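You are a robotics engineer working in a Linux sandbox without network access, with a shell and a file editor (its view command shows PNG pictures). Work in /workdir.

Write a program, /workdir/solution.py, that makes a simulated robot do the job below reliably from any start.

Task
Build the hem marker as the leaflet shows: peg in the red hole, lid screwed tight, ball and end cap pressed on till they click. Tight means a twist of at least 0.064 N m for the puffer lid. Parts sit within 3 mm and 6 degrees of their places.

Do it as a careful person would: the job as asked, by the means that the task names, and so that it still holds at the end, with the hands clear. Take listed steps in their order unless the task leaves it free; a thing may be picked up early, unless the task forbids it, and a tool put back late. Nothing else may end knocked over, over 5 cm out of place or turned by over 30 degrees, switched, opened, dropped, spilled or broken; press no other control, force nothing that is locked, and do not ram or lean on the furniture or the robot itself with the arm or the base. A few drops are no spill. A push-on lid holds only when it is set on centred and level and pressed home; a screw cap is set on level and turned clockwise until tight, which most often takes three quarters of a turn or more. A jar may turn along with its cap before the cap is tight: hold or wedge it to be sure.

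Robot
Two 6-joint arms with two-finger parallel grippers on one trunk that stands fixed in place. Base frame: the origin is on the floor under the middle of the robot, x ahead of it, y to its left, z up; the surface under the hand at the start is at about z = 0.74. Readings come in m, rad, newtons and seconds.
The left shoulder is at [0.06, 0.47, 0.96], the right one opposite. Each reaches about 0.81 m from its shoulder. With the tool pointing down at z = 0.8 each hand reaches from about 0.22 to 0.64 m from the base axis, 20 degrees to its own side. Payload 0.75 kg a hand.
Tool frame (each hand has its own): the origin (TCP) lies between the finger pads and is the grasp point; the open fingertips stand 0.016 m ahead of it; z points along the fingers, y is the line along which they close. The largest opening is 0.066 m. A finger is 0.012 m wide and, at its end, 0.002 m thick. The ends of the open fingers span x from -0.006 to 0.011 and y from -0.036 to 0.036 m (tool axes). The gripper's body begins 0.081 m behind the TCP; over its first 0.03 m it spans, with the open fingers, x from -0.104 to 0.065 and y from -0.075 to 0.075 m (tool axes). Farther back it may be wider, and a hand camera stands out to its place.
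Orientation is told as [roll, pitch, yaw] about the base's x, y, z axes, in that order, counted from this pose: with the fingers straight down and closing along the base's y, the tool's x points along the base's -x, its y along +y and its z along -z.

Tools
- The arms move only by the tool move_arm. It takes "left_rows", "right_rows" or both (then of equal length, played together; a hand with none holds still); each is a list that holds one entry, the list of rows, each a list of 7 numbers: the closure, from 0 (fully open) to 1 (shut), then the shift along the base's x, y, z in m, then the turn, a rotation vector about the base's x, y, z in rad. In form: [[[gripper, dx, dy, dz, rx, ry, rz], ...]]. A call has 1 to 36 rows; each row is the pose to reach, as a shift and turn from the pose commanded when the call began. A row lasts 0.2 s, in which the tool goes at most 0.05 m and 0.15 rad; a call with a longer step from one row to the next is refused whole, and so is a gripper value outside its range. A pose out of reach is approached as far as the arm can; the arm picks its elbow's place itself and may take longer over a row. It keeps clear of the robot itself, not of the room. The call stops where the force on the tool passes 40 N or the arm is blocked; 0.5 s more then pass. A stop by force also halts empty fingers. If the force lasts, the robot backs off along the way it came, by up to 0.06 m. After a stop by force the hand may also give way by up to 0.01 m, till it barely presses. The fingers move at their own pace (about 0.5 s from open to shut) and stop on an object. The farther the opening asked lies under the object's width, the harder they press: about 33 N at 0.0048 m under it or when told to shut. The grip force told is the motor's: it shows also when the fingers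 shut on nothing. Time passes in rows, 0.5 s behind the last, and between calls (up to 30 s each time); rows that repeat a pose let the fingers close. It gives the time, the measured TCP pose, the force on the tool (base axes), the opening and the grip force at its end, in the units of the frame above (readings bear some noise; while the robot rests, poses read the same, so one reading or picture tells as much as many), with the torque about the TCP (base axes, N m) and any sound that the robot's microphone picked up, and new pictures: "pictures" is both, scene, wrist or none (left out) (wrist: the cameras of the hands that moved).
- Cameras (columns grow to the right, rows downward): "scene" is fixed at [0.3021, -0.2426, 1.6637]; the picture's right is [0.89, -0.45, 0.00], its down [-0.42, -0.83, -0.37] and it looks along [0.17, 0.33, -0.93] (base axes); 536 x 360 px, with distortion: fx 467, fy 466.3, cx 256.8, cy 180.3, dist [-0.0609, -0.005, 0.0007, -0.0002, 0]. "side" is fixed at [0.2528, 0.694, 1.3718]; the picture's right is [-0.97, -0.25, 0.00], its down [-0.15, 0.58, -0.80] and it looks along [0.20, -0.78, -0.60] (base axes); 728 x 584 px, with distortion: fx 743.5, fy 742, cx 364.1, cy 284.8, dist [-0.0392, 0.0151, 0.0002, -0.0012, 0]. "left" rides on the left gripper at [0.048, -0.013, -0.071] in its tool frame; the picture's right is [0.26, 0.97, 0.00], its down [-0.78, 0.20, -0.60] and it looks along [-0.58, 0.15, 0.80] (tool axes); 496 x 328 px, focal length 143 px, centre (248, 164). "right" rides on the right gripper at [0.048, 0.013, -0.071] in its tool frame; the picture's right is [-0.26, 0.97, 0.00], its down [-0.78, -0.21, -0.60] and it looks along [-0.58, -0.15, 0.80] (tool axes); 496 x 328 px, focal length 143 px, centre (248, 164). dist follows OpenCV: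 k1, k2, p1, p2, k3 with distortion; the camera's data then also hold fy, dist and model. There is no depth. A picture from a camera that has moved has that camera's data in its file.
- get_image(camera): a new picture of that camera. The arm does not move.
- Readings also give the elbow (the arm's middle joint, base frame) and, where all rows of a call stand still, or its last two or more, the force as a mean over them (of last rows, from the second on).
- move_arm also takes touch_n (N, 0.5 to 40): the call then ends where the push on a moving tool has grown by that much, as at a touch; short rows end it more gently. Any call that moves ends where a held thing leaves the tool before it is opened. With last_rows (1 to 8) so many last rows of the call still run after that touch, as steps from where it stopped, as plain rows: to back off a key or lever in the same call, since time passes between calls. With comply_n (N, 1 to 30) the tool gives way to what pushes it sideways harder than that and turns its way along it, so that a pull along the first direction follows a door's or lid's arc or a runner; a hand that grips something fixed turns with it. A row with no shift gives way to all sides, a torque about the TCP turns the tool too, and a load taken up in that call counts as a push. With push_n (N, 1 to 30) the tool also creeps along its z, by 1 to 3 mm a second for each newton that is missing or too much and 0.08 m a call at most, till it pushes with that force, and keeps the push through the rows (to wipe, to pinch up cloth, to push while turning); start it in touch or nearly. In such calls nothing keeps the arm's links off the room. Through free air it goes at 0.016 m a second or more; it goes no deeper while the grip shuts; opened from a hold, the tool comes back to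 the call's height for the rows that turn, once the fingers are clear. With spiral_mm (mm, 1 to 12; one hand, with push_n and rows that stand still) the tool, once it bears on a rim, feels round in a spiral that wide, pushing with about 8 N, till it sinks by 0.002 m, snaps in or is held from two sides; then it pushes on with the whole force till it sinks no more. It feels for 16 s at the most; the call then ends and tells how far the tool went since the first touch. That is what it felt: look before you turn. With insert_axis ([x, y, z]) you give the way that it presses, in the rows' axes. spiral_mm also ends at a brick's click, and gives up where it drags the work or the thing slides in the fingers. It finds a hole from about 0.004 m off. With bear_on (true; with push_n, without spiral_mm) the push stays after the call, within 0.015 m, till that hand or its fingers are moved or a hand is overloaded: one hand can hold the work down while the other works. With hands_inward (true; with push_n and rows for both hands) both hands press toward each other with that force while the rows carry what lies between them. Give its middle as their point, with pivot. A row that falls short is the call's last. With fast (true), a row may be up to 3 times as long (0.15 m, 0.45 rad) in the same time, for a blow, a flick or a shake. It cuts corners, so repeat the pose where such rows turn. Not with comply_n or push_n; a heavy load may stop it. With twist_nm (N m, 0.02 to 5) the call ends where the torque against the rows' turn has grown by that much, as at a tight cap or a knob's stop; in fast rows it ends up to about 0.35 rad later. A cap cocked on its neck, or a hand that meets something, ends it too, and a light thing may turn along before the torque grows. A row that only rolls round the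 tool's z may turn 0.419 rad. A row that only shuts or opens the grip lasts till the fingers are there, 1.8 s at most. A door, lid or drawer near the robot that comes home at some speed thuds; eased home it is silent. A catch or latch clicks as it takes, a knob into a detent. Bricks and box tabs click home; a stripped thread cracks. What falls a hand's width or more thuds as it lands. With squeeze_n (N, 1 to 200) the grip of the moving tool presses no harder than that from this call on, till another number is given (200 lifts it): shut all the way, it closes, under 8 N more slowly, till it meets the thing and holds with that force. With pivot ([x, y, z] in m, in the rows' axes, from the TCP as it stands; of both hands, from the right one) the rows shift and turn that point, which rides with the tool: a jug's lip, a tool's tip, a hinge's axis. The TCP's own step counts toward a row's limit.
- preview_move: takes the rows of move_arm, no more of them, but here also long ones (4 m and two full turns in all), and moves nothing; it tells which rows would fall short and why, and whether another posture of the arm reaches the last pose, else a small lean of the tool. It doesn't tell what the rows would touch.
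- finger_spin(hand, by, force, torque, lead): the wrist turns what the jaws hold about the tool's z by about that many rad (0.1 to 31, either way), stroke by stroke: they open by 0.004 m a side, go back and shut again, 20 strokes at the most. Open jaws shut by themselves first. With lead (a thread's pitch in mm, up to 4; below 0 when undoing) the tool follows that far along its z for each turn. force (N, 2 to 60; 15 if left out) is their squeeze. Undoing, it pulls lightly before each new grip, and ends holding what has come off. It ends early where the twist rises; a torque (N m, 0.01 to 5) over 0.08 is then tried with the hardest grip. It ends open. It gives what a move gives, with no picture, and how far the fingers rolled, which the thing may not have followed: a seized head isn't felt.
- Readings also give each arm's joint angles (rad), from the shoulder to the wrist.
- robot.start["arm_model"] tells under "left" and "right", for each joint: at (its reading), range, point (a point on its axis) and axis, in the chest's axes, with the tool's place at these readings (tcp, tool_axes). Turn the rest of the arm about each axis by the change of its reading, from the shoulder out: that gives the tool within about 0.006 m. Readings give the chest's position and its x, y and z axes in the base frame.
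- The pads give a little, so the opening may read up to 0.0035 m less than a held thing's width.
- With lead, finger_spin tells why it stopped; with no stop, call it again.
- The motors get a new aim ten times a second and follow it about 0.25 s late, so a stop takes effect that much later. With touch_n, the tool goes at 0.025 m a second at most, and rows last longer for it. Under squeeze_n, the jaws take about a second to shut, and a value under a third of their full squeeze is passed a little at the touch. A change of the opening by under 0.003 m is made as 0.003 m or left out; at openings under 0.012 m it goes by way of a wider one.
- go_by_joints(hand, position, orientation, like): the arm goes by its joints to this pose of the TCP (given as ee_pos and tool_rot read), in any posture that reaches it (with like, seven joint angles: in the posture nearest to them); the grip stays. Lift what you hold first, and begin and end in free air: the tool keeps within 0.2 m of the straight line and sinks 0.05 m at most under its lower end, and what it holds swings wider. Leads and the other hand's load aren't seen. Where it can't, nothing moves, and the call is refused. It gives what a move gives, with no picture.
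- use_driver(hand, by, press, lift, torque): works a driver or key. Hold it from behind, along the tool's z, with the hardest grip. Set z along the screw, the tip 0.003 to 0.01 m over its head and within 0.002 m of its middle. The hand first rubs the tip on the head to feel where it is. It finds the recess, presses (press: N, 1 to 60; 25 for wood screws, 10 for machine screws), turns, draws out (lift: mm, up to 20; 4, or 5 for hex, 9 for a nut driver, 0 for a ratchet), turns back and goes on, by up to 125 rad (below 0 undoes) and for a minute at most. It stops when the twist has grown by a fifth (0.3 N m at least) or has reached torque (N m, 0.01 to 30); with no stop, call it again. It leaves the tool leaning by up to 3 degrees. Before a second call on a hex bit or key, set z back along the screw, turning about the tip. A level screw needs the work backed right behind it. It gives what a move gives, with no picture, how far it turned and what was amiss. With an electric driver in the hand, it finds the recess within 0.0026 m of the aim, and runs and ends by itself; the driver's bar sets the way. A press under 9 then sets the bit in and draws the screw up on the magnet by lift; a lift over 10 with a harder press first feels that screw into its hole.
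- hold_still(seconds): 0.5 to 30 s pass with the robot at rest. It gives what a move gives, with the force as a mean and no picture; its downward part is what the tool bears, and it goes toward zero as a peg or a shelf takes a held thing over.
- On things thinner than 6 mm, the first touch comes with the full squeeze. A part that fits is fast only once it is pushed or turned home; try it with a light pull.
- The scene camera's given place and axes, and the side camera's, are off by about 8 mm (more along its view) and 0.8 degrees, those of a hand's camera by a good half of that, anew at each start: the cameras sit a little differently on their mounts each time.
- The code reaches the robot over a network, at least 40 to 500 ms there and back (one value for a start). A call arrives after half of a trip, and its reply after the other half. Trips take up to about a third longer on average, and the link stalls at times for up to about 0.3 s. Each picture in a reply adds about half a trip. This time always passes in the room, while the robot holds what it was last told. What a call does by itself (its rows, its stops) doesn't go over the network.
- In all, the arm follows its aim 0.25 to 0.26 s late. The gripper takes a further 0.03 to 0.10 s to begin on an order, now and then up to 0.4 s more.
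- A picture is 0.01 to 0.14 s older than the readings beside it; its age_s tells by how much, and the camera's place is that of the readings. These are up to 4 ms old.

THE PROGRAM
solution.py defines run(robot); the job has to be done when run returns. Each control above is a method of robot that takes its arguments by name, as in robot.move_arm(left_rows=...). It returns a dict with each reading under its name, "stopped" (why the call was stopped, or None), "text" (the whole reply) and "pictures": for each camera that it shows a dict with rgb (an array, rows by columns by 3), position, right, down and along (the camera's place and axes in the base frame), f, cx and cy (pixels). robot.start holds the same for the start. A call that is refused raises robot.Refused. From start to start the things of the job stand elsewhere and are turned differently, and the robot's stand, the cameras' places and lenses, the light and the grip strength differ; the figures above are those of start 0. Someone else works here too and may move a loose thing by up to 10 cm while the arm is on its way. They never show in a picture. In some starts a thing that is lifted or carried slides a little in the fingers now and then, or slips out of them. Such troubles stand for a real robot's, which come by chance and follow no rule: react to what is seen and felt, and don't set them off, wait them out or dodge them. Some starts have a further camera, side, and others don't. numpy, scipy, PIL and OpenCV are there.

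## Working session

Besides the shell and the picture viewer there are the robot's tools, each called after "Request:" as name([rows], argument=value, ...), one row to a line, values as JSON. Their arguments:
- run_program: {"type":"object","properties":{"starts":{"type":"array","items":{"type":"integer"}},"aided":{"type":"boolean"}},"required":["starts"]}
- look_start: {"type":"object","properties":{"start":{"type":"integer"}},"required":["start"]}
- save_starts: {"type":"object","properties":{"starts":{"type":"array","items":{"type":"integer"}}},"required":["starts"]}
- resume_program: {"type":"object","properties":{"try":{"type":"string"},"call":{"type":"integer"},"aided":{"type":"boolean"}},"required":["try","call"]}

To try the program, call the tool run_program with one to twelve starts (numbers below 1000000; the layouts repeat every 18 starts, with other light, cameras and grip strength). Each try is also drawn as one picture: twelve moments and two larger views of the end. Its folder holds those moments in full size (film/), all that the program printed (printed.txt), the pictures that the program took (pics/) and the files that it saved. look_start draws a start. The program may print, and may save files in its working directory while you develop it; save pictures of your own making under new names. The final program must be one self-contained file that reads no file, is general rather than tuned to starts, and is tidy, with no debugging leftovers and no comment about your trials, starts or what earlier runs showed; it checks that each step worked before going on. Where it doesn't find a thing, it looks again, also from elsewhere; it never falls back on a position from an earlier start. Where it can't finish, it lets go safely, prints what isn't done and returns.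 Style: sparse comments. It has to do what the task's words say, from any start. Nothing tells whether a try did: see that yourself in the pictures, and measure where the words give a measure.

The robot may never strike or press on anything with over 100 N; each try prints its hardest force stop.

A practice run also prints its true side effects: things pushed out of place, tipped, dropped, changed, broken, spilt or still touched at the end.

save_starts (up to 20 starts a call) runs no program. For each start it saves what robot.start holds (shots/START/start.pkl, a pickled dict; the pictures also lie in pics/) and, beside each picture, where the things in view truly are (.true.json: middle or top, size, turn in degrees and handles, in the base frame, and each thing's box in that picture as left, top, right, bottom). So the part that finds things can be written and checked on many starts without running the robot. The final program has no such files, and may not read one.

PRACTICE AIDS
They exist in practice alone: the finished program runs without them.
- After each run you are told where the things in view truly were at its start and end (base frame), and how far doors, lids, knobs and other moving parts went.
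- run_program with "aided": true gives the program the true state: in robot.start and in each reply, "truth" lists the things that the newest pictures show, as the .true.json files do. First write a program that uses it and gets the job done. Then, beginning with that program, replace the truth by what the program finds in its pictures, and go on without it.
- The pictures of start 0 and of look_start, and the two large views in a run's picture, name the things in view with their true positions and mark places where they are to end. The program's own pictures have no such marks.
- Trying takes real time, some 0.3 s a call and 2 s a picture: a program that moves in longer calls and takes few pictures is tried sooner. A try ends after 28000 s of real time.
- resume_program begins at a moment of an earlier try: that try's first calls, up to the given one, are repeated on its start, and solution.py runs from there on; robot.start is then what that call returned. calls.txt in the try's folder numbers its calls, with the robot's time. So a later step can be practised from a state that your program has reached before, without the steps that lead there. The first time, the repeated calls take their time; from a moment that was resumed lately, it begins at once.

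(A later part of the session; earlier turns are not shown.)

```bash
cd /workdir; cat dev/rp.py; cat dev/lg.sh; cat dev/x_dev.py; cat dev/x_try.py; cat dev/dry.py; ls runs/028_start81 | head -40
```

```text
"""offline replay of a logged run with the present code"""
import sys,os,glob,pickle,types,time,numpy as np,cv2
sys.path.insert(0,'/workdir/dev')
from lib import read_log
from sheet import sheet
import truth as TR
os.makedirs('/tmp/rp%d'%os.getpid(),exist_ok=True); os.chdir('/tmp/rp%d'%os.getpid())
M=types.ModuleType('<run_path>'); sys.modules['<run_path>']=M
for f in sorted(glob.glob('/workdir/src/*.py'))+['/workdir/dev/x_rec.py','/workdir/dev/x_dev.py']: exec(compile(open(f).read(),f,'exec'),M.__dict__)
_k=M.make_kinds(); import copy; M.make_kinds=lambda:{n:copy.copy(k) for n,k in _k.items()}; M.MOST=99; M._LOG[0]=sys.stdout
globals().update({k:v for k,v in M.__dict__.items() if not k.startswith('__')})
class End(Exception): pass
class Tape:
    class Refused(Exception): pass
    def __init__(s,run,n=0):
        s.dir,s.log=read_log(run); s.truth={}; s.files={}; s.w=None
        todo={c:sorted(glob.glob(f'{s.dir}/pics/*_{c}.png'),key=lambda f:int(os.path.basename(f).split('_')[0])) for c in('scene','side','left','right')}
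        for k,m,kw,o in s.log:
            for c in o['pictures']: s.files[k,c]=todo[c].pop(0) if todo[c] else None
        s.k=0; s.start=s.next()
        while s.k<len(s.log) and s.log[s.k][0]<=n: s.next(False)
    def next(s,pics=True):
        if s.k>=len(s.log): raise End
        n,m,kw,o=s.log[s.k]; s.k+=1; s.n=n; s.clock=o.get('clock',s.__dict__.get('clock'))
        for t in o.get('truth') or []: s.truth[t['name']]=t
        s.last={**o,'pictures':{c:{**p,'rgb':cv2.imread(s.files[n,c])[...,::-1]} for c,p in o['pictures'].items() if pics}}
        if 'left_ee_pos' in o and m!='get_image': s.moved=s.last
        return s.last
    def peek(s):
        if s.k>=len(s.log): raise End
        return s.log[s.k]
    def move_arm(s,**kw): return s.moved if s.peek()[1]=='get_image' else s.next()
    go_by_joints=hold_still=move_arm
    def get_image(s,camera):
        while s.peek()[1]!='get_image' or s.peek()[2]['camera']!=camera:
            m=s.peek()[1]; r=s.next(False)
            if m!='get_image':
                for a in s.w.arms: a.note(r,False,True)
        return s.next()
def shop(run,n=0,cls=None):
    r=Tape(run,n); cls=cls or M.dev(M.Fitter)
    w=M.load_state(f'{r.dir}/state_{n}.pkl',cls,r) if n else cls(r)
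    r.w=w; return w
def crop(w,view,node,r=60,z=3,label='',point=None,g=0.7):
    u=view.project(node.centre() if point is None else point); im=TR.overlay(M.__dict__,view,w.outlines,(u[0]-r,u[1]-r,u[0]+r,u[1]+r),s=z,g=g)
    cv2.putText(im,label,(3,14),0,0.5,(255,255,0)); return im
#!/bin/bash
# lg.sh RUN [grep -v pattern]
cat /workdir/runs/$1/dev.txt | sed -E 's/([0-9])\.( |\])/\1\2/g; s/  +/ /g; s/\[ /[/g; s/ \]/]/g; s/-0([] ])/0\1/g' | grep -v -E "${2:-^STATE}" | cut -c1-${3:-200}
import os, sys, types, io, traceback
if __name__ not in sys.modules or sys.modules[__name__].__dict__ is not globals():
    _m=types.ModuleType(__name__); _m.__dict__.update(globals()); sys.modules[__name__]=_m
NM={'foot':'marker foot','rule':'marker rule','peg':'height peg','slider':'marker slider','puffer':'chalk puffer','cartridge':'chalk cartridge','lid':'puffer lid','ball':'puffer ball','cap':'end cap','leaflet':'hem marker leaflet','rest':'rule rest'}
np.set_printoptions(suppress=True, precision=1, linewidth=200)
_LOG=[None]
def log(*a):
    if _LOG[0] is None: _LOG[0]=open('dev.txt','w')
    print(*a,file=_LOG[0],flush=True)
def save_state(w,tag):
    class P(pickle.Pickler):
        def persistent_id(s,o):
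            if isinstance(o,Kind): return ('kind',next(n for n,p in w.parts.items() if p.kind is o))
            if isinstance(o,type) and o.__module__==__name__: return ('cls',o.__name__)
    state={k:v for k,v in vars(w).items() if k not in('robot','views','outlines','survey')}
    with open(f'state_{w.robot.n}.pkl','wb') as f: P(f).dump(state)
    log('STATE',w.robot.n,tag)
def load_state(path,cls,robot):
    kinds=make_kinds()
    class U(pickle.Unpickler):
        def persistent_load(s,k): return kinds[k[1]] if k[0]=='kind' else globals()[k[1]]
    w=cls.__new__(cls); w.rng=np.random.default_rng(0); vars(w).update(U(open(path,'rb')).load()); w.robot=robot; w.views=[]; w.outlines=[]
    return w
def overlay(view,outlines,s=2,g=0.7):
    im=cv2.resize(view.rgb.clip(0,255),None,fx=s,fy=s,interpolation=cv2.INTER_CUBIC).clip(0,255); im=(255*(im/255.)**g).astype(np.uint8)
    for o in outlines:
        if o.view is view:
            o.place(o.body.world()); uv=np.round(o.uv*s+(s-1)/2).astype(int); hit=(np.abs(o.misses()[0])<0.9)&(o.trust>0.25*o.weight)
            im[uv[:,1].clip(0,len(im)-1),uv[:,0].clip(0,im.shape[1]-1)]=np.where(hit[:,None],(0,255,255),(255,0,255))
    return im[...,::-1]
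def dev(base):
  class Dev(base):
    def look(s,*names):
        super().look(*names)
        for n,v in zip(names,s.views): cv2.imwrite(f'look_{s.robot.n:03d}_{n}.png',overlay(v,s.outlines))
        log(s.robot.n,'look',*[n[0] for n in names],' '.join('%s %.2f/%d'%(n[:3],*s.seen(p)) for n,p in s.parts.items() if s.seen(p)[1]>15),*['MISSING '+p.name for p in s.loose() if not p.known])
    def note(s,reply,*a,**k):
        t=reply['text']; arm=a[0]
        if not reply['stopped'] and (len(a)<2 or a[1]):
            q=arm.kinematics.read(reply,arm.side); d=norm(arm.kinematics.jacobian(q)[:3]@(arm.aim-q-arm.band(q).mean(0)))
            if d>0.014: log(s.robot.n,'DRIFT %.0f'%(d*1e3))
        if reply['stopped'] or any(x in t for x in('click','thud','crack','sound','hear')): log(s.robot.n,'REPLY',(reply['stopped'] or '').split(';')[0].split('): ')[-1][:45],[l for l in t.split('\n') if any(x in l for x in('click','thud','crack','sound','hear'))])
        return super().note(reply,*a,**k)
    def pick(s,arm,part,T,g):
        log(s.robot.n,'PICK',part.name,arm.side,'z',(T@g.T)[:3,2].round(1),'at',T[:3,3]*1e3,'t %.0f cpu %.0f'%(s.robot.clock,time.process_time())); super().pick(arm,part,T,g)
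        log(s.robot.n,'held',gap(g.T,inv(part.T))*np.r_[[1e3]*3,[1/DEG]*3],'width %.1f'%(arm.width*1e3))
    def put(s,arm,T):
        log(s.robot.n,'PUT',arm.held.name,*(['back'] if T is None else [T[:3,3]*1e3,'up',T[2,:3]])); super().put(arm,T)
    def drag(s,arm,g,T):
        f=lambda T:'%d,%d,%d'%(T[0,3]*1e3,T[1,3]*1e3,heading(T[:,0])/DEG)
        log(s.robot.n,'DRAG',arm.side,f(s.parts['foot'].world()),'->',f(T)); super().drag(arm,g,T); log('   got',f(s.parts['foot'].world()))
    def advance(s,mate):
        save_state(s,mate.name)
        try: return super().advance(mate)
        except Trouble as t:
            log(s.robot.n,'TROUBLE',t,tr(s,mate.name)); s.__dict__.setdefault('bad',[]).append(mate.name)
            if s.bad.count(mate.name)>=MOST: raise RuntimeError('too many troubles: '+str(t))
            raise
    def improve(s,part,search):
        q,T=s.match(part),part.world(); r=super().improve(part,search)
        if s.match(part)>q+0.05: log(s.robot.n,'IMPROVED',part.name,'%.2f->%.2f'%(q,s.match(part)),gap(T,part.world())*np.r_[[1e3]*3,[1/DEG]*3])
        return r
    def scrutinise(s,part):
        T=part.world(); super().scrutinise(part); log(s.robot.n,'CLOSEUP',part.name,'m%.2f/%d'%(s.match(part),s.seen(part)[1]),gap(T,part.world())*np.r_[[1e3]*3,[1/DEG]*3],tr(s,part.name))
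    def push_peg(s):
        n=s.robot.n; super().push_peg(); f=Fitting(s,s.arms[0],PEG,np.eye(4)); log(n,'POKE out %.1f'%(f.out()*1e3),s.parts['peg'].done,tr(s,'peg','rule'))
    def lean(s,arm,aim):
        r=super().lean(arm,aim); log(s.robot.n,'   lean',arm.side[0],'F',np.round(r[arm.side+'_wrist_force']),tr(s,*([arm.held.name] if arm.held else ['peg']))); return r
    def anchor(s,arm,aim):
        q=arm.hand.T; super().anchor(arm,aim); log(s.robot.n,'anchor',offset(q,arm.hand.T)[:3]*1e3,s.robot.last['stopped'])
  return Dev

class Fitting(Fitting):
    def tell(s,what):
        T,home=s.part.world(),s.host.world()@s.mate.home; miss=s.tip()-apply(home,s.mate.tip); side=home[:3,:3].T@(miss+s.way()*s.out())
        slant=rotvec(swing(home[:3,2],T[:3,2])) if s.part.kind.round else offset(home,T)[3:]
        log(s.shop.robot.n,'  ',s.mate.name,what,'side',side[:2]*1e3,'past %.1f'%((s.mate.depth-s.out())*1e3),'out %.1f'%(s.out()*1e3),'slant',slant/DEG)
    def watch(s): super().watch(); s.tell('seen')
    def feed(s,out,radius,force,*a,**k):
        super().feed(out,radius,force,*a,**k); s.tell('feed(%.1f r%.1f f%.1f) F%s'%(out*1e3,radius*1e3,force,np.round(s.shop.robot.last[s.arm.side+'_wrist_force'])))
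    def release(s):
        try: super().release()
        finally: s.tell('FREE q%.2f %s'%(s.shop.seen(s.part)[0],tr(s.shop,s.mate.name,s.mate.host)))
    def carry_out(s):
        log(s.shop.robot.n,'FIT',s.mate.name,s.arm.side,'tool z',s.tool(0)[:3,2]); super().carry_out()
def tr(w,*names):
    T=w.robot.truth; return ' | '.join('%s %s y%d t%s'%(n[:3],(np.array(T[NM[n]]['centre'])*1e3).astype(int),T[NM[n]]['yaw'],T[NM[n]].get('tilt')) for n in names if NM[n] in T)
class Screwing(Screwing):
    def sweep(s,end,force=0.0,**k):
        r=super().sweep(end,force,**k)
        if force: log(s.shop.robot.n,'   stroke left %d'%(s.left()/DEG),'%d/%d'%(s.angle()/DEG,s.span/DEG),'out %.1f'%(s.out()*1e3),'tq %d'%(r[s.arm.side+'_wrist_torque'][2]*1e3),'w%.1f'%(s.arm.width*1e3),tr(s.shop,'lid','foot'))
        return r
    def carry_out(s):
        log('SCREW',s.arm.side,s.tool(0)[:3,2]); return super().carry_out()
MOST=8; RESUME=None
def run(robot):
    r=Recorder(robot); t0=time.time()
    if RESUME: w=load_state(RESUME,dev(Fitter),r); r.n=int(RESUME.split('_')[-1][:-4]); w.survey=lambda:None; w.bad=[]
    else: w=dev(Fitter)(r)
    try: w.build(); w.finish()
    except RuntimeError as e: print(e)
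    except Exception:
        log(traceback.format_exc()); print(traceback.format_exc().splitlines()[-1])
    log('END calls',r.n,'cpu %.0f'%time.process_time(),[m.name for m in MATES if not w.parts[m.name].done])
"""dry run of the whole program on true layouts with an ideal arm: python3 dev/dry.py [-m] [-v] starts…   (-m: someone moves a part)"""
import sys,os,time,pickle,io,contextlib,traceback
sys.path.insert(0,'/workdir/dev')
from rp import *
from truth import truepose, shots_truth
class Fake:
    class Refused(Exception): pass
    def __init__(s,i): s.start=pickle.load(open(f'/workdir/shots/{i}/start.pkl','rb')); s.w=None; s.clock=0; s.n=0; s.rng=np.random.default_rng(i); s.truth={}; s.expect=0; s.pics=0
    def bind(s,w):
        s.w=w; s.q={a.side:a.hand.q.copy() for a in w.arms}; s.cmd={a.side:a.kinematics.tool(a.aim) for a in w.arms}; s.aim={a.side:a.aim for a in w.arms}; s.width={a.side:a.width for a in w.arms}
    def reply(s,text=''):
        o={'clock':s.clock,'stopped':None,'text':text,'pictures':{}}; s.n+=1; lid=s.w.parts['lid']
        tq=0.25 if lid.seat and lid.seat[0][2,3]<0.03481 else 0.05
        for a in s.w.arms:
            K,d=a.kinematics,a.side; T=K.tool(s.q[d]); j=np.zeros(7); j[JOINTS]=(s.q[d]-K.zero)*K.sign
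            o.update({d+'_ee_pos':T[:3,3],d+'_tool_rot':told_pose(T)['orientation'],d+'_joint angles':j,d+'_width':s.width[d],d+'_wrist_force':[0,0,0],d+'_wrist_torque':[0,0,tq],d+'_grasp_force':0})
        s.last=o; return o
    def move_arm(s,left_rows=None,right_rows=None,**kw):
        for a,rows in zip(s.w.arms,(left_rows,right_rows)):
            if rows:
                d=a.side; T0=last=s.cmd[d]; assert 1<=len(rows[0])<=36
                for r in np.array(rows[0]):
                    T=frame(T0[:3,3]+r[1:4],turn(r[4:])@T0[:3,:3]); o=offset(last,T); assert norm(o[:3])<=0.05 and norm(o[3:])<=0.15,o; last=T
                    s.aim[d]=s.aim[d]+wrap(a.kinematics.solve(T)[0]-s.aim[d]); lo,hi=a.band(s.q[d]); s.q[d]=np.clip(s.q[d],s.aim[d]-hi,s.aim[d]-lo); s.clock+=0.2
                s.cmd[d]=T; s.width[d]=0.066*(1-r[0]) if r[0]<1 else max(s.expect-0.001,0)
        return s.reply('click' if s.rng.random()<0.3 else '')
    def go_by_joints(s,hand,position,orientation,like):
        a=s.w.arms[hand=='right']; s.cmd[hand]=read_pose({'x_tool_rot':orientation,'x_ee_pos':position},'x'); s.aim[hand]=a.kinematics.zero+a.kinematics.sign*np.array(like)[JOINTS]
        return s.reply()
    def get_image(s,camera): return {'pictures':{camera:s.start['pictures'][camera]}}
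M.hunt=lambda *a,**k:0.5
M.Fitting=M.Fitting.__mro__[1]; M.Screwing=M.Screwing.__mro__[1]
fs=lambda T:'%d,%d,%d'%(T[0,3]*1e3,T[1,3]*1e3,heading(T[:,0])/DEG)
class Dry(M.Fitter):
    victim=None
    def say(s,t):
        s.out.append(t)
        if '-v' in sys.argv: print(t,flush=True)
    def look(s,*names): s.views=[]; s.outlines=[]; s.robot.pics+=len(names); [setattr(p,'known',True) for p in s.parts.values()]
    def seen(s,p): return 0.9,100
    def match(s,p): return 0.9
    def survey(s):
        s.ground=Ground(M.Fitter.view(s,'scene')); truth=shots_truth(s.i)
        for n,p in s.parts.items():
            t=truth.get(NM[n]); p.known=p.sure=True
            if t: p.T=truepose(M.__dict__,n,t)
            elif n=='leaflet': p.T=frame((0.68,0,TABLE))
            elif n=='rest': p.T=s.parts['rule'].T@at(0,20,95)@about(0,np.pi/2)
            else: raise RuntimeError('no truth for '+n)
        s.parts['rest'].T=s.parts['rule'].T@at(0,20,95)@about(0,np.pi/2)
        for a in s.arms: s.anchor(a,a.kinematics.solve(a.home)[0]); s.play(a,[a.aim])
        s.say('foot '+fs(s.parts['foot'].T))
    def take(s,arm,part,T,g):
        rng=s.robot.rng; s.robot.expect=g.width
        if part.name==s.victim:
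            s.victim=None; c=part.centre()
            for _ in range(300):
                a=rng.uniform(0,7); P=shifted(turned(part.T,EZ*rng.uniform(-.6,.6),c),rng.uniform(0.04,0.1)*np.r_[np.cos(a),np.sin(a),0])
                if s.leeway(part,P[None])[0]>0.008: part.T=part.kind.laid(P); s.say('MOVED(%s)'%fs(P)); raise Trouble('moved')
        s.say('%s%s%d'%(part.name[:3]+':' ,arm.side[0].upper(),round(np.arccos(-(T@g.T)[2,2])/DEG))); super().take(arm,part,T,g)
        if part.name!='foot': part.move(part.play((0.8,0.15,0.8),(0.3,1.5,0.3),arm.hand.T[:3,:3],apply(part.world(),g.point))@rng.normal(size=6))
    def drag(s,arm,g,T):
        rng=s.robot.rng; super().drag(arm,g,T); f=s.parts['foot']; f.move(f.sliding(2,1.5)@rng.normal(size=6)); s.say('>'+fs(f.T))
    def put(s,arm,T): s.say('put'); super().put(arm,T)
    def choose_lookout(s,*a):
        if '-l' in sys.argv:
            T=super().choose_lookout(*a)
            if T is None: s.say('NOEYE')
            return T
    def choose_touch(s,*a):
        r=super().choose_touch(*a); s.touch=r; return r
    def push_peg(s):
        s.robot.expect=0; super().push_peg(); t='poke%s%.0f'%(s.touch[1].side[0].upper(),s.touch[0])
        if t!=s.__dict__.get('lastpoke'): s.say(t)
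        s.lastpoke=t; s.robot.expect=0.03
    def choose_stroke(s,*a):
        r=super().choose_stroke(*a); s.strokes=r; return r
    def fit_costs(s,arm,mate,g):
        r=super().fit_costs(arm,mate,g)
        if len(g)==1 and np.isfinite(r[0].min()): s.say('(%.1f)'%r[0].min())
        return r
    def advance(s,mate):
        try: super().advance(mate)
        except Trouble as t: s.say('!'+str(t)+'!'); raise
        if mate.name=='lid' and s.parts['lid'].done and s.parts['peg'].rocked: s.say('turn%s%.1f/%d'%(s.strokes[1].side[0].upper(),s.strokes[0],s.strokes[4]/DEG))
def make(i,seed=0):
    r=Fake(i); r.rng=np.random.default_rng(i+1000*seed); w=Dry(r); w.i=i; w.out=[]; r.bind(w); return w
if __name__=='__main__':
  for a in [a for a in sys.argv[1:] if a[0]!='-']:
    i,seed=(list(map(int,a.split(':')))+[0])[:2]; t=time.process_time(); w=make(i,seed)
    for p in w.parts.values():
        for g in p.kind.grasps: g.cost=g.__dict__.setdefault('c0',g.cost)
    if seed: w.victim=w.robot.rng.choice(['foot','peg','slider','puffer','cartridge','lid','ball','cap'])
    with contextlib.redirect_stdout(sys.stdout if '-v' in sys.argv else io.StringIO()):
        try: w.build(); w.finish()
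        except Exception: w.out.append(traceback.format_exc()[-600:])
    print(a,'OK' if all(w.parts[m.name].done for m in MATES) else 'FAIL',' '.join(w.out),'| calls',w.robot.n,'pics',w.robot.pics,'%.0fs'%(time.process_time()-t),flush=True)
calls.txt
dev.txt
film
film.png
log.pkl
look_011_left.png
look_013_left.png
look_022_right.png
look_024_right.png
look_026_scene.png
look_027_scene.png
look_030_left.png
look_032_left.png
look_041_left.png
look_043_left.png
look_045_left.png
look_051_left.png
look_054_scene.png
look_056_left.png
look_058_left.png
look_064_left.png
look_067_scene.png
look_069_left.png
look_072_scene.png
look_073_scene.png
look_076_left.png
look_080_scene.png
look_081_scene.png
look_084_left.png
look_088_scene.png
look_089_scene.png
look_092_left.png
look_096_scene.png
look_097_scene.png
look_100_right.png
look_103_scene.png
look_104_scene.png
look_107_right.png
pics
printed.txt
```

```bash
cd /workdir; dev/lg.sh 028_start81 '^zzz' 170 | head -90
```

```text
1 anchor [-28.7 315.1 -17.1] None
2 anchor [-63.9 -414.9 21.4] None
11 look l foo 0.96/104 rul 0.77/97 peg 0.90/33 sli 0.86/182 car 0.99/39 lid 0.99/55
13 look l foo 0.95/190 rul 0.97/86 peg 0.93/41 sli 0.96/303 puf 0.80/46 car 0.93/17 lid 0.99/16 bal 0.65/24 cap 0.89/25
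22 look r foo 0.92/79 rul 0.95/55 puf 0.83/90 car 0.73/22 lid 0.94/68 bal 0.93/41
24 look r foo 0.93/178 rul 0.98/121 peg 0.88/21 sli 0.96/83 puf 0.88/123 car 1.00/32 lid 1.00/21 bal 1.00/65
26 look s foo 0.96/296 rul 0.97/174 peg 0.97/28 sli 0.87/149 puf 0.91/100 lid 0.97/39 bal 0.94/40 cap 0.90/16
STATE 26 rule
27 look s foo 0.96/296 rul 0.97/168 peg 0.95/28 sli 0.90/149 puf 0.93/100 lid 0.95/39 bal 0.94/40 cap 0.90/16
27 DRAG left 524,14,116 -> 550,-31,131
30 look l foo 0.94/444 rul 0.97/261 car 0.96/27 bal 0.79/51
32 look l foo 0.95/439 rul 0.93/139 car 1.00/28 bal 0.85/40
36 lean l F [-8 8 5] foo [553 -26 760] y132 t0
37 lean l F [-12 12 6] foo [553 -26 760] y132 t0
41 look l foo 0.95/432 puf 0.86/91 bal 0.89/82
 got 552,-28,131
41 DRAG left 552,-28,131 -> 520,43,-170
43 look l foo 0.94/450 puf 0.91/81 bal 0.87/84
45 look l foo 0.91/443 puf 0.90/62 bal 0.84/65
51 look l foo 0.95/440 puf 0.84/92 bal 0.87/83
51 TROUBLE no straight way for the left arm rul [419 -41 760] y-178 t90
STATE 51 rule
52 anchor [-0.4 0.6 -0.2] None
54 look s foo 0.92/310 rul 0.98/168 peg 0.94/28 sli 0.91/149 puf 0.92/100 lid 0.97/39 bal 0.97/40 cap 0.90/16
54 DRAG left 552,-28,131 -> 516,25,-173
56 look l foo 0.93/446 puf 0.96/73 bal 0.89/85
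58 look l foo 0.90/444 puf 0.88/59 bal 0.85/64
64 look l foo 0.92/437 puf 0.85/89 bal 0.89/89
64 TROUBLE no straight way for the left arm rul [419 -41 760] y-178 t90
STATE 64 rule
65 anchor [-0.3 0.4 -0.3] None
67 look s foo 0.93/310 rul 0.97/168 peg 0.93/28 sli 0.91/149 puf 0.92/100 lid 0.97/39 bal 0.95/40 cap 0.90/16
67 DRAG left 552,-27,131 -> 519,20,-176
69 look l puf 0.88/76 bal 0.89/84 MISSING foot
69 TROUBLE the foot is not where it was rul [419 -41 760] y-178 t90
STATE 69 rule
70 anchor [-0.1 -0.3 -0.1] None
72 look s foo 0.89/311 rul 0.97/168 peg 0.94/28 sli 0.88/149 puf 0.92/100 lid 0.97/39 bal 0.97/40 cap 0.90/16
STATE 72 rule
73 look s foo 0.90/311 rul 0.97/168 peg 0.95/28 sli 0.87/149 puf 0.92/100 lid 0.96/39 bal 0.95/40 cap 0.90/16
76 look l foo 0.88/166 rul 0.94/321 car 0.84/77 lid 0.96/26 bal 0.90/55
76 CLOSEUP rule m0.94/321 [0 0 -0.1 0 0 0] rul [419 -41 760] y-178 t90
76 TROUBLE no way to take the rule rul [419 -41 760] y-178 t90
STATE 76 rule
77 anchor [0.5 -1.3 0.2] None
80 look s foo 0.90/311 rul 0.97/168 peg 0.97/28 sli 0.85/149 puf 0.93/100 lid 0.96/39 bal 0.92/40 cap 0.94/16
STATE 80 rule
81 look s foo 0.90/311 rul 0.97/168 peg 0.95/28 sli 0.87/149 puf 0.93/100 lid 0.97/39 bal 0.95/40 cap 0.90/16
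84 look l foo 0.91/104 rul 0.92/301 car 0.81/35 lid 0.92/61 bal 0.86/60
84 CLOSEUP rule m0.92/301 [0 0 0 0 0 0] rul [419 -41 760] y-178 t90
84 TROUBLE no way to take the rule rul [419 -41 760] y-178 t90
STATE 84 rule
85 anchor [0 0.2 -0.2] None
88 look s foo 0.90/311 rul 0.97/168 peg 0.96/28 sli 0.89/149 puf 0.93/100 lid 0.97/39 bal 0.93/40 cap 0.90/16
STATE 88 rule
89 look s foo 0.90/311 rul 0.97/168 peg 0.90/28 sli 0.89/149 puf 0.93/100 lid 0.96/39 bal 0.97/40 cap 0.90/16
92 look l foo 0.92/187 rul 0.96/312 car 0.83/53 lid 0.95/26 bal 0.86/66
92 CLOSEUP rule m0.96/312 [0 0 0 0 0 0] rul [419 -41 760] y-178 t90
92 TROUBLE no way to take the rule rul [419 -41 760] y-178 t90
STATE 92 rule
93 anchor [0.1 -0.5 0.1] None
96 look s foo 0.91/311 rul 0.97/168 peg 0.96/28 sli 0.88/149 puf 0.92/100 lid 0.96/39 bal 0.97/40 cap 0.90/16
STATE 96 rule
97 look s foo 0.92/311 rul 0.97/168 peg 0.95/28 sli 0.88/149 puf 0.92/100 lid 0.97/39 bal 0.95/40 cap 0.90/16
98 anchor [0 0 0] None
100 look r foo 0.95/358 rul 0.97/311 peg 0.98/30 sli 0.96/267 puf 0.90/28 lid 0.93/20
100 CLOSEUP rule m0.97/311 [-0.1 0 -0.2 0 0.1 0] rul [419 -41 760] y-178 t90
100 TROUBLE no way to take the rule rul [419 -41 760] y-178 t90
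STATE 100 rule
101 anchor [0.4 0.6 0.5] None
103 look s foo 0.91/311 rul 0.97/168 peg 0.95/28 sli 0.89/149 puf 0.93/100 lid 0.97/39 bal 0.98/40 cap 0.90/16
STATE 103 rule
104 look s foo 0.92/311 rul 0.97/168 peg 0.94/28 sli 0.90/149 puf 0.93/100 lid 0.97/39 bal 0.95/40 cap 0.90/16
107 look r foo 0.99/144 rul 0.97/294 peg 0.97/36 sli 0.92/326 car 1.00/69 lid 0.98/66
107 CLOSEUP rule m0.97/294 [0 0 -0.1 0 0 0] rul [419 -41 760] y-178 t90
107 TROUBLE no way to take the rule rul [419 -41 760] y-178 t90
END calls 107 cpu 68 ['rule', 'peg', 'slider', 'puffer', 'cartridge', 'lid', 'ball', 'cap']
```

```bash
cd /workdir; cat src/b_shapes.py
```

```text
# ---------------------------------------------------------------- shapes (mm)

class Kind:
    """A part: its shape, the ways to hold it and to lie, and the twin poses that only its details tell apart."""

    def __init__(self, colour, shape, holds=(), round_=False, cell=1.6 * MM, slants=(0,), twins=(), give=0.0,
                 swings=np.eye(4)[None]):
        self.colour, self.shape, self.round, self.slants = colour, shape, round_, np.array(slants) * DEG
        self.give, self.swings = give, swings
        self.twins, self.details = twins, [piece for piece in shape if piece.colour not in (None, colour)]
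        self.bulk = Bulk(shape, cell, 20 * MM + 3 * cell)
        self.skin = self.bulk.skin(5 * cell)
        solids = [piece for piece in shape if isinstance(piece, Solid)]
        self.weight_centre = np.average([s.centre for s in solids], axis=0, weights=[s.volume for s in solids])
        self.rests = self.resting_poses()
        self.grasps = [g for hold in holds for g in self.grasps_of(*hold)]

    def resting_poses(self):
        planes = Solid(self.bulk.corners, None).planes
        height = -planes[:, :3] @ self.weight_centre - planes[:, 3]
        under = self.weight_centre + planes[:, :3] * height[:, None]
        downs = []
        for n in planes[(under @ planes[:, :3].T + planes[:, 3]).max(1) < 1e-6, :3]:
            n = np.array([np.hypot(*n[:2]), 0, n[2]]) if self.round else n
            if all(n @ known < 0.99 for known in downs):
                downs.append(n)
        rests = [self.laid(frame(R=swing(n, -EZ))) for n in sorted(downs, key=lambda n: n[2])]
        return [T for T in rests if self.steadiness(T) > 0.1]

    def rest(self, up):
        return max(self.rests, key=lambda T: T[2, :3] @ up)

    def laid(self, T):
        """The pose T moved up or down until the part touches the table."""
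        return shifted(T, EZ * (TABLE - apply(T, self.bulk.corners)[:, 2].min()))

    def steadiness(self, T):
        """The slope on which it would tip over, lying like T."""
        X = apply(T, self.bulk.corners) - apply(T, self.weight_centre)
        feet = X[X[:, 2] < X[:, 2].min() + 0.1 * MM]
        return (feet @ circle(1 / MM, 0).T).max(0).min() / -feet[0, 2]

    def apart(self, A, B):
        """Whether two poses differ by more than a fit can bridge."""
        axes = (A - B)[:3, 2:3] if self.round else (A - B)[:3, :3]
        return norm(apply(A - B, self.bulk.centre)) > 7 * MM or norm(axes.T).max() > 0.3

    def alike(self, T, count=18):
        """The poses that look like T and may differ in how the part can be taken from the table."""
        if not self.round:
            return T[None]
        if abs(T[2, 2]) > 0.95:
            return T @ about(2, np.arange(count) * 2 * np.pi / count)
        return T @ about(2, heading(T[2]) + np.r_[self.slants, self.slants + np.pi])

    def grasps_of(self, point, across, width, cost=0.0, fits=True):
        point, y, width = np.array(point) * MM, unit(across), width * MM
        for lean in np.arange(0, 181 if self.round else 360, 12) * DEG:
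            z = turn(y * lean) @ unit(y * y[2] - EZ)
            for roll in (1, -1):
                for depth in (12, 7):
                    T = frame(point, np.c_[np.cross(y, z) * roll, y * roll, z]) @ at(-3, 0, -depth)
                    shut, wide = (self.bulk.distance(apply(T, hand_points(w))).min() for w in (width, width + 12 * MM))
                    if shut > -1.6 * MM and wide > 2.5 * MM:
                        yield Grasp(T, width, point, cost + 0.04 * (depth - 7), fits)


class Grasp:
    def __init__(self, T, width, point, cost, fits=True, caution=7.0):
        self.T, self.width, self.point, self.cost, self.fits, self.caution = T, width, point, cost, fits, caution


def finger_shape(side):
    def face(*points):
        return [(x, (17 - z) * 0.1, z) for x, z in points]

    def piece(points):
        return hull(np.array(points) * (1, side, 1), creases=False)

    knuckle = [(17 + 9.6 * np.cos(a), -50.1 + 9.6 * np.sin(a)) for a in np.arange(16) * np.pi / 8]
    return [piece(face((-1.9, 16.2), (7.8, 16), (-20.6, -55.6), (-26.8, -53.9))
                  + [(-1.9, 2.4, 16.2), (-20.6, 27, -55.6), (-26.8, 27, -53.9), (-12.3, 23.4, -34.7), (-20, 23.4, -34.7)]),
            piece(face((8, 16.2), (-1.9, 16.2), (10.5, -43.7), (18.7, -36.8))
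                  + [(8, 2.4, 16.2), (-1.9, 2.4, 16.2), (18.7, 25.6, -36.8), (10.5, 25.6, -43.7)]),
            piece(face(*knuckle) + [(x, 27, z) for x, z in knuckle]),
            piece([(x, y, z) for x in (-19.2, 18.9) for y in (8, 27) for z in (-55.6, -82)])]


def screw_holes(side):
    ring = circle(1.1, 0, 12)[:, [0, 2, 1]]
    return [Mark((ring + np.array([x, 7.95, -62.2]) * MM) * (1, side, 1), -side * EY, 'void') for x in (-12.2, 0, 12.1)]


def palm_shape():
    return [hull([(x, y * w, z) for x in both(23) for y in (-1, 1) for w, z in ((75, -81), (75, -100), (36, -135))]),
            box(both(24), both(30), (-165, -110)), box(both(28), both(28), (-225, -160)),
            hull([(x, y, z) for y in both(24) for x, z in ((-106, -117), (-93, -93), (-50, -116), (-63, -141))]),
            box((-60, -20), both(14), (-140, -118)), box((44, 65), both(23), (-90, -68)),
            hull([(x, y * w, z) for y in (-1, 1)
                  for x, w, z in ((50, 17, -76), (50, 17, -86), (18, 4, -90), (18, 4, -100))])]


def hand_points(width):
    return np.vstack([PALM_SKIN, FINGER_SKIN + EY * width / 2, (FINGER_SKIN + EY * width / 2) * (1, -1, 1)])


FINGERS = {side: Bulk(finger_shape(side)) for side in (1, -1)}
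PALM = Bulk(palm_shape(), 4 * MM, 40 * MM)
FOREARM = Bulk([box((-40, 320), both(35), both(35))], 7 * MM, 50 * MM)
UPPER_ARM = [box((0, 340), both(45), both(65))]
PALM_SKIN, FOREARM_SKIN = PALM.skin(20 * MM), FOREARM.skin(45 * MM)
FINGER_SKIN = np.vstack([[p for p in FINGERS[1].skin(4 * MM) if p[2] > -2 * MM],
                         [p for p in FINGERS[1].skin(11 * MM) if p[2] <= -2 * MM]])
HAND_MARGIN = np.clip(-0.1 * hand_points(0)[:, 2], 0, 10 * MM)


def make_pokes():
    """Poses of the shut hand that touch the end of a part with the fingertips."""
    tips = np.array([p for p in hand_points(0) if p[2] > 12 * MM])
    for lean, side in [(0, 0)] + [(a * DEG, b * DEG) for a in (20, 40, 58) for b in range(0, 360, 45)]:
        way = np.r_[np.sin(lean) * np.cos(side), np.sin(lean) * np.sin(side), np.cos(lean)]
        point = np.average(tips, axis=0, weights=np.exp(tips @ way / (0.7 * MM)))
        yield Grasp(frame(R=swing(way, EZ)) @ frame(-point), 0.0, np.zeros(3), 0.6 * (1 - way[0]))


def make_kinds():
    holes = [Mark(circle(r, 0, 16)[:, [0, 2, 1]] + np.array([0, 5.8 * side, z]) * MM, side * EY, colour) for side in (-1, 1)
             for r, z, colour in ((2.6, 49.1, None), (2.6, 74.1, None), (2.6, 99.1, None), (5.75, 74.1, 'red'))]
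    plate = [(x * (50.2 + 14.8 * np.cos(a)), y * (30.2 + 14.8 * np.sin(a)), z)
             for x in (-1, 1) for y in (-1, 1) for a in np.linspace(0, np.pi / 2, 5) for z in (0, 4.2)]
    bulb = [(20.3 * np.sin(a), 31.2 - 21.4 * np.cos(a)) for a in np.linspace(0.15, np.pi - 0.15, 16)]
    rolls = about(2, np.arange(19) * 2.4) @ about(1, 8 * DEG * np.sqrt(np.arange(19)))
    kinds = {
        'leaflet': Kind('white', [
            hull([(x, y, z) for y in both(210) for x, z in ((0, 3.5), (5, 0), (193, 262), (188, 265))], 'white'),
            hull([(x, y, z) for y in both(195) for x, z in ((10, 0), (193, 0), (193, 255))], 'white', outlined=False)],
            cell=6 * MM),
        'foot': Kind('navy', [
            hull(plate, 'navy'), box(both(60.2), both(40.2), (3.2, 14.1), 'navy'),
            box(both(14.9, -20), both(11), (14.1, 39), 'navy'),
            oblong(both(10, -20), both(6), 39), oblong(both(25.2, 28), both(8.2, -22), 14.1, 'wood')],
            [((-20, 0, 27), EX, 30), ((-20, 0, 27), EY, 22)], cell=2 * MM, twins=about(2, [np.pi])),
        'rest': Kind('wood', [
            box(both(18), both(60), (0, 3), 'wood'), box(both(18), (-55, -43), (3, 14), 'wood'),
            box(both(18), (43, 55), (3, 14), 'wood')], cell=2 * MM),
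        'rule': Kind('wood', [
            box(both(9.9), both(5.8), (0, 190.3), 'wood'), lathe([(2.8, 189), (2.8, 198)], 'brass', 12), *holes],
            [((0, 0, 95), EX, 20), ((0, 0, 80), EX, 20, 0.2), ((0, 0, 110), EX, 20, 0.3), ((0, 0, 95), EY, 12, 0.3)],
            twins=at(0, 0, 190.3) @ about(1, [np.pi])),
        'peg': Kind('red', [
            lathe([(7.7, 0), (7.7, 12)], 'red'), lathe([(4, 11), (4, 18.1)], 'steel', 16),
            lathe([(2.4, 17), (2.4, 40.8), (1.4, 42.3)], 'steel', 12, creases=False)],
            [((0, 0, 8.5), EY, 15.6), ((0, 0, 6), EY, 15.6, 0.1)], True),
        'slider': Kind('black', [
            box(both(13.7), both(9.6), (0, 41.4)), box(both(18.2, 58.1), both(18.2), (0, 19.3)),
            box((12.7, 41), both(5), (0.2, 15)),
            oblong(both(10.2), both(6.15), 41.4), oblong(both(15.3, 58.1), both(15.3), 19.3)],
            [((4, 0, 26), EY, 19.2), ((0, 0, 30), EX, 27.4, 0.2), ((52, 0, 11), EY, 36.4, 0.6)]),
        'puffer': Kind('white', [
            box(both(14.8), both(14.8), (0, 34.4), 'white'), lathe([(10.9, 33.4), (10.9, 43.4)], 'white'),
            Mark(circle(8.2, 43.4), EZ),
            hull([(x, s * y, z) for x, y in ((14.3, 3.3), (35.9, 10.8)) for s in (-1, 1) for z in (25.5, 30.1)], 'brass')],
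            [((0, 0, 29), EY, 29.6)] + [((0, 0, 42), (1, y, 0), 21.8, 1.0) for y in (0, 1, -1)]
            + [((0, y, z), EX, 29.6, 0.7, False) for y, z in ((9, 16), (-9, 16), (0, 10))],
            twins=about(2, np.arange(1, 4) * np.pi / 2)),
        'cartridge': Kind('sky', [
            lathe([(5.9, 0), (7.15, 2), (7.15, 40.8), (5.3, 43.4)], 'sky', creases=False)],
            [((0, 0, 38), EY, 14.3), ((0, 0, 22), EY, 14.3, 0.2, False)], True),
        'lid': Kind('black', [
            lathe([(15, 0), (15, 18.3)], 'black', 32), lathe([(3.1, 17), (3.1, 28)], 'brass', 12, creases=False)],
            [((0, 0, 12.5), EY, 30)], True),
        'ball': Kind('orange', [
            lathe(bulb, 'orange', 32, creases=False), lathe([(8.55, 1), (8.55, 14)], 'orange', creases=False),
            lathe([(9.3, 0), (9.3, 3.4)], 'orange', creases=False)],
            [((0, 0, 31), (0, 1, z), 41, 1.2 * abs(z)) for z in (0, 0.8, -0.8)], True, slants=(0, 20, -20, 38, -38),
            give=4 * MM, swings=at(0, 0, 31) @ rolls @ about(2, -np.arange(19) * 2.4) @ at(0, 0, -31)),
        'cap': Kind('brass', [
            lathe([(10.7, 0), (10.7, 11.9), (7, 13.7), (3, 14.6)], 'brass', creases=False)],
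            [((0, 0, 8.5), EY, 21.4)], True)}
    foot, rule, ball = kinds['foot'], kinds['rule'], kinds['ball']
    foot.rests = foot.rests[:1]
    rule.rests = [shifted(rule.rest(-EY), EZ * 14 * MM), rule.rest(-EY), rule.rest(EX)]
    ball.rests = [ball.laid(about(1, tilt * DEG)) for tilt in (90, 70, 0, 120)]
    return kinds
```

```bash
cd /workdir; cat src/k_fitting.py
```

```text
# ---------------------------------------------------------------- fitting

class Fitting:
    """Puts a held part into its place while the other hand watches."""

    def __init__(self, shop, arm, mate, spin):
        self.shop, self.arm, self.mate, self.spin = shop, arm, mate, spin
        self.part, self.host, self.eyes = shop.parts[mate.name], shop.parts[mate.host], []
        self.site = self.host.world()

    def way(self):
        return (self.host.world() @ self.mate.home)[:3, :3] @ self.mate.way

    def tip(self):
        return apply(self.part.world(), self.mate.tip)

    def out(self):
        return (apply(self.host.world() @ self.mate.home, self.mate.tip) - self.tip()) @ self.way()

    def pose(self, out):
        return self.host.world() @ self.mate.pose(out) @ self.spin

    def tool(self, out):
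        return self.pose(out) @ inv(self.part.T)

    def watch(self):
        foot = self.shop.parts['foot']
        foot.loosen(foot.sliding(0.3, 0.2))
        self.shop.check_hold(self.arm, *self.eyes)
        if not self.host.placed() or norm(gap(self.site, self.host.world()) * np.repeat([1, 0.08], 3)) > 0.02:
            raise Trouble(f'the {self.host.name} is not where it was')

    def feed(self, out, radius, force, rows=32):
        """Brings the part to a depth on its line, its tip circling and pushing as told."""
        arm, hand, now, k = self.arm, self.arm.hand, self.out(), np.arange(1, rows + 1)
        if arm.adrift:
            self.shop.relax(arm)
        poses = [shifted(blend(hand.T, self.tool(now), onto), self.way() * (now - out) * along)
                 for onto, along in zip(ramp(k, 0, 4), ease(rows))]
        phase = 0.8 * k + self.shop.rng.uniform(0, 2 * np.pi)
        radii = radius * np.sin(np.pi * k / rows)[:, None]
        circling = radii * np.c_[np.cos(phase), np.sin(phase)] @ self.part.world()[:3, :2].T
        aims = arm.aims_along(hand.follow(poses) + circling @ arm.sway(self.tip()).T)
        lead = np.outer(ramp(np.r_[0, k], 2, 6), arm.lead(force * self.way(), self.tip()))
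        self.shop.play(arm, aims + lead, free=False)

    def approach(self):
        shop, arm, depth, eye = self.shop, self.arm, self.mate.depth, self.shop.other(self.arm)
        shop.park(eye)
        shop.travel(arm, self.tool(depth + 0.02))
        self.watch()
        lookout = shop.choose_lookout(arm, self.mate, self.spin)
        if lookout is not None:
            shop.travel(eye, lookout, FULL_WIDTH)
            self.eyes = [eye.side]
            self.watch()

    def enter(self):
        depth = self.mate.depth
        for _ in range(4):
            self.shop.glide(self.arm, self.tool(depth + 5 * MM))
            self.watch()
            for radius, force in ((1.6, 1.0), (2.6, 1.5), (3.6, 2.0)):
                self.feed(min(depth - 0.5 * MM, self.out()), radius * MM, force)
                if self.entered():
                    break
            self.watch()
            if self.entered():
                return
        self.back_out('does not go in')

    def sink(self):
        goal, stalls = self.mate.drop, 0
        while self.out() > goal + 1.5 * MM and stalls < 3:
            before = self.out()
            step = min(before - goal, 0.025 / (1 + stalls))
            self.feed(before - step, (0.6 + 0.5 * stalls) * MM, 1.0 + stalls, 20)
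            self.watch()
            stalls += before - self.out() < max(0.3 * step, 1.5 * MM)

    def press(self):
        shop, arm = self.shop, self.arm
        shop.relax(arm)
        rest = arm.aim
        for force in range(6, 28, 3):
            if shop.lean(arm, rest + arm.lead(force * self.way(), self.tip()))['stopped'] or self.part.clicked:
                break
        if not arm.adrift:
            shop.lean(arm, rest + arm.lead(3 * self.way(), self.tip()))
        shop.relax(arm)
        if not self.part.clicked:
            self.back_out('does not click')
        self.watch()

    def back_out(self, why):
        self.shop.glide(self.arm, shifted(self.arm.hand.T, self.way() * (self.out() - self.mate.depth - 0.02)), free=False)
        raise Trouble(f'the {self.part.name} {why}')

    def release(self):
        shop, arm, part, left = self.shop, self.arm, self.part, max(self.out(), 0)
        if arm.held:
            shop.relax(arm)
            shop.let_go(arm)
        part.attach(self.host)
        part.known, part.T = True, self.mate.pose(left) @ self.spin
        shop.parts['peg'].rocked |= part.rides_on(shop.parts['slider']) or part.name == 'cap'
        shop.withdraw(arm, arm.grasp.width + 9 * MM)
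        if not self.inspect():
            raise Trouble(f'the {part.name} is not home')

    def inspect(self):
        """Sees whether the part that was let go has stayed, and tells whether it is home."""
        part, mate = self.part, self.mate
        left, rest = max(self.out(), 0), mate.drop * (part.name == 'lid')
        part.T = mate.slump @ mate.pose((left + rest) / 2) @ self.spin
        span, axes = abs(left - rest) / 2 / MM, part.world()[:3, :3]
        pivot = apply(part.world(), EZ * mate.play[2] * MM)
        part.loosen(part.play((0.4, 0.4, 1.5 + min(span, 5)), mate.play[1], axes, pivot), afresh=True)
        if self.shop.verify(part, part.play((1, 1, 4 + span), 3, axes, part.centre()), self.arm.side, *self.eyes) < 0.35:
            part.attach(None)
            part.known, part.lying = False, None
            raise Trouble(f'the {part.name} did not stay in its place')
        if self.out() > rest + 2.5 * MM or mate.clicks and not part.clicked:
            return False
        part.seat, part.done = (mate.slump @ mate.pose(rest) @ self.spin, *mate.play), part.name != 'lid'
        part.twists = []
        part.rattle(0.3)
        return True

    def entered(self):
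        astray = norm(gap(self.pose(self.out()), self.part.world())[:3])
        return self.out() < self.mate.depth - 2.5 * MM and astray < 8 * MM

    def carry_out(self):
        try:
            if not self.entered():
                self.approach()
                self.enter()
            self.sink()
            if self.mate.clicks and not self.part.clicked:
                self.press()
        except Trouble:
            if not self.entered():
                raise
        self.release()


class Screwing:
    """Turns the lid on its thread, stroke by stroke, with a grip that slips once the lid is tight."""
    THREAD, STEP, TWIST = 4 * np.pi, 13 * DEG, 0.07

    def __init__(self, shop, mate):
        self.shop, self.mate, self.lid = shop, mate, shop.parts[mate.name]
        cost, self.arm, self.grasp, self.start, self.span = shop.choose_stroke(self.lid.kind.grasps)
        self.wide = self.grasp.width + 10 * MM
        shop.require(cost, 'turn the lid')

    def tool(self, angle):
        return self.lid.world() @ about(2, self.start - angle) @ self.grasp.T

    def angle(self):
        return self.span / 2 - gap(self.tool(self.span / 2) @ inv(self.grasp.T), self.arm.hand.T @ inv(self.grasp.T))[5]

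    def out(self):
        return (self.lid.T - self.mate.home)[2, 3]

    def sweep(self, end, force=0.0, **options):
        if self.arm.adrift:
            self.shop.relax(self.arm)
        arm, begin = self.arm, self.angle()
        rows, astray = int(abs(end - begin) / 0.09) + 3, gap(self.tool(begin), arm.hand.T)
        poses = [nudge(self.tool(begin + (end - begin) * along), astray * (1 - along)) for along in ease(rows)]
        lead = np.outer(ramp(np.arange(rows + 1), 0, 3), arm.lead(-force * EZ, self.lid.centre()))
        return self.shop.play(arm, arm.aims_along(arm.hand.follow(poses)) + lead, free=False, **options)

    def left(self):
        """The angle still to go by the strokes so far; below zero once the grip should slip."""
        return self.THREAD - sum(angle for angle, _ in self.lid.twists)

    def gripped(self):
        return abs(self.arm.width + MM - self.grasp.width) < 3 * MM

    def stroke(self):
        """Grips, turns and lets go. At the thread's end it goes by small steps and notes the twist after each."""
        shop, arm, lid = self.shop, self.arm, self.lid
        shop.look(arm.side)
        shop.glide(arm, self.tool(0), free=False)
        shop.grip(arm, 0, squeeze_n=13 if self.left() > -1 else 18)
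        if not self.gripped():
            shop.withdraw(arm, self.wide)
            raise Trouble('the grip on the lid missed')
        goal = 0
        while goal < self.span and self.gripped() and not self.tight():
            begin, left = self.angle(), max(self.left(), 0)
            goal = min(goal + left + self.STEP, self.span)
            reply = self.sweep(goal, 1.0, twist_nm=2 * self.TWIST)
            lid.twists.append((self.angle() - begin, np.inf if reply['stopped'] else reply[arm.side + '_wrist_torque'][2]))
            down = -EZ * self.mate.drop * min(self.angle() - begin, left) / self.THREAD
            lid.T, lid.seat = shifted(lid.T, down), (shifted(lid.seat[0], down), *lid.seat[1:])
        shop.grip(arm, self.wide, squeeze_n=200)

    def tight(self):
        """Whether the lid is down, and has twice needed a twist beyond that of running on or has long ceased to follow."""
        if self.left() > 0 or self.out() > 1.5 * MM:
            return False
        angles, twists = np.array(self.lid.twists).T
        home = np.cumsum(angles) > self.THREAD
        running = np.median(twists[~home & np.isfinite(twists)].tolist() or [np.inf])
        return (twists[home] >= running + self.TWIST).sum() >= 2 or self.left() < -self.THREAD / 2

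    def carry_out(self):
        """Makes two strokes; after more, the peg may have crept out too far."""
        shop, arm = self.shop, self.arm
        shop.park(shop.other(arm))
        shop.travel(arm, self.tool(0) @ at(0, 0, -40), self.wide)
        shop.look(arm.side)
        shop.glide(arm, self.tool(0), free=False)
        shop.parts['peg'].rocked = True
        self.stroke()
        if not self.tight():
            self.sweep(0)
            self.stroke()
        shop.withdraw(arm, self.wide)
        self.lid.done = self.tight()
        if not self.lid.done and self.left() < -self.THREAD / 2:
            raise Trouble('the lid does not get tight')


def run(robot):
    shop = Fitter(robot)
    try:
        shop.build()
    except (Trouble, robot.Refused) as trouble:
        print(trouble)
    finally:
        shop.finish()
```

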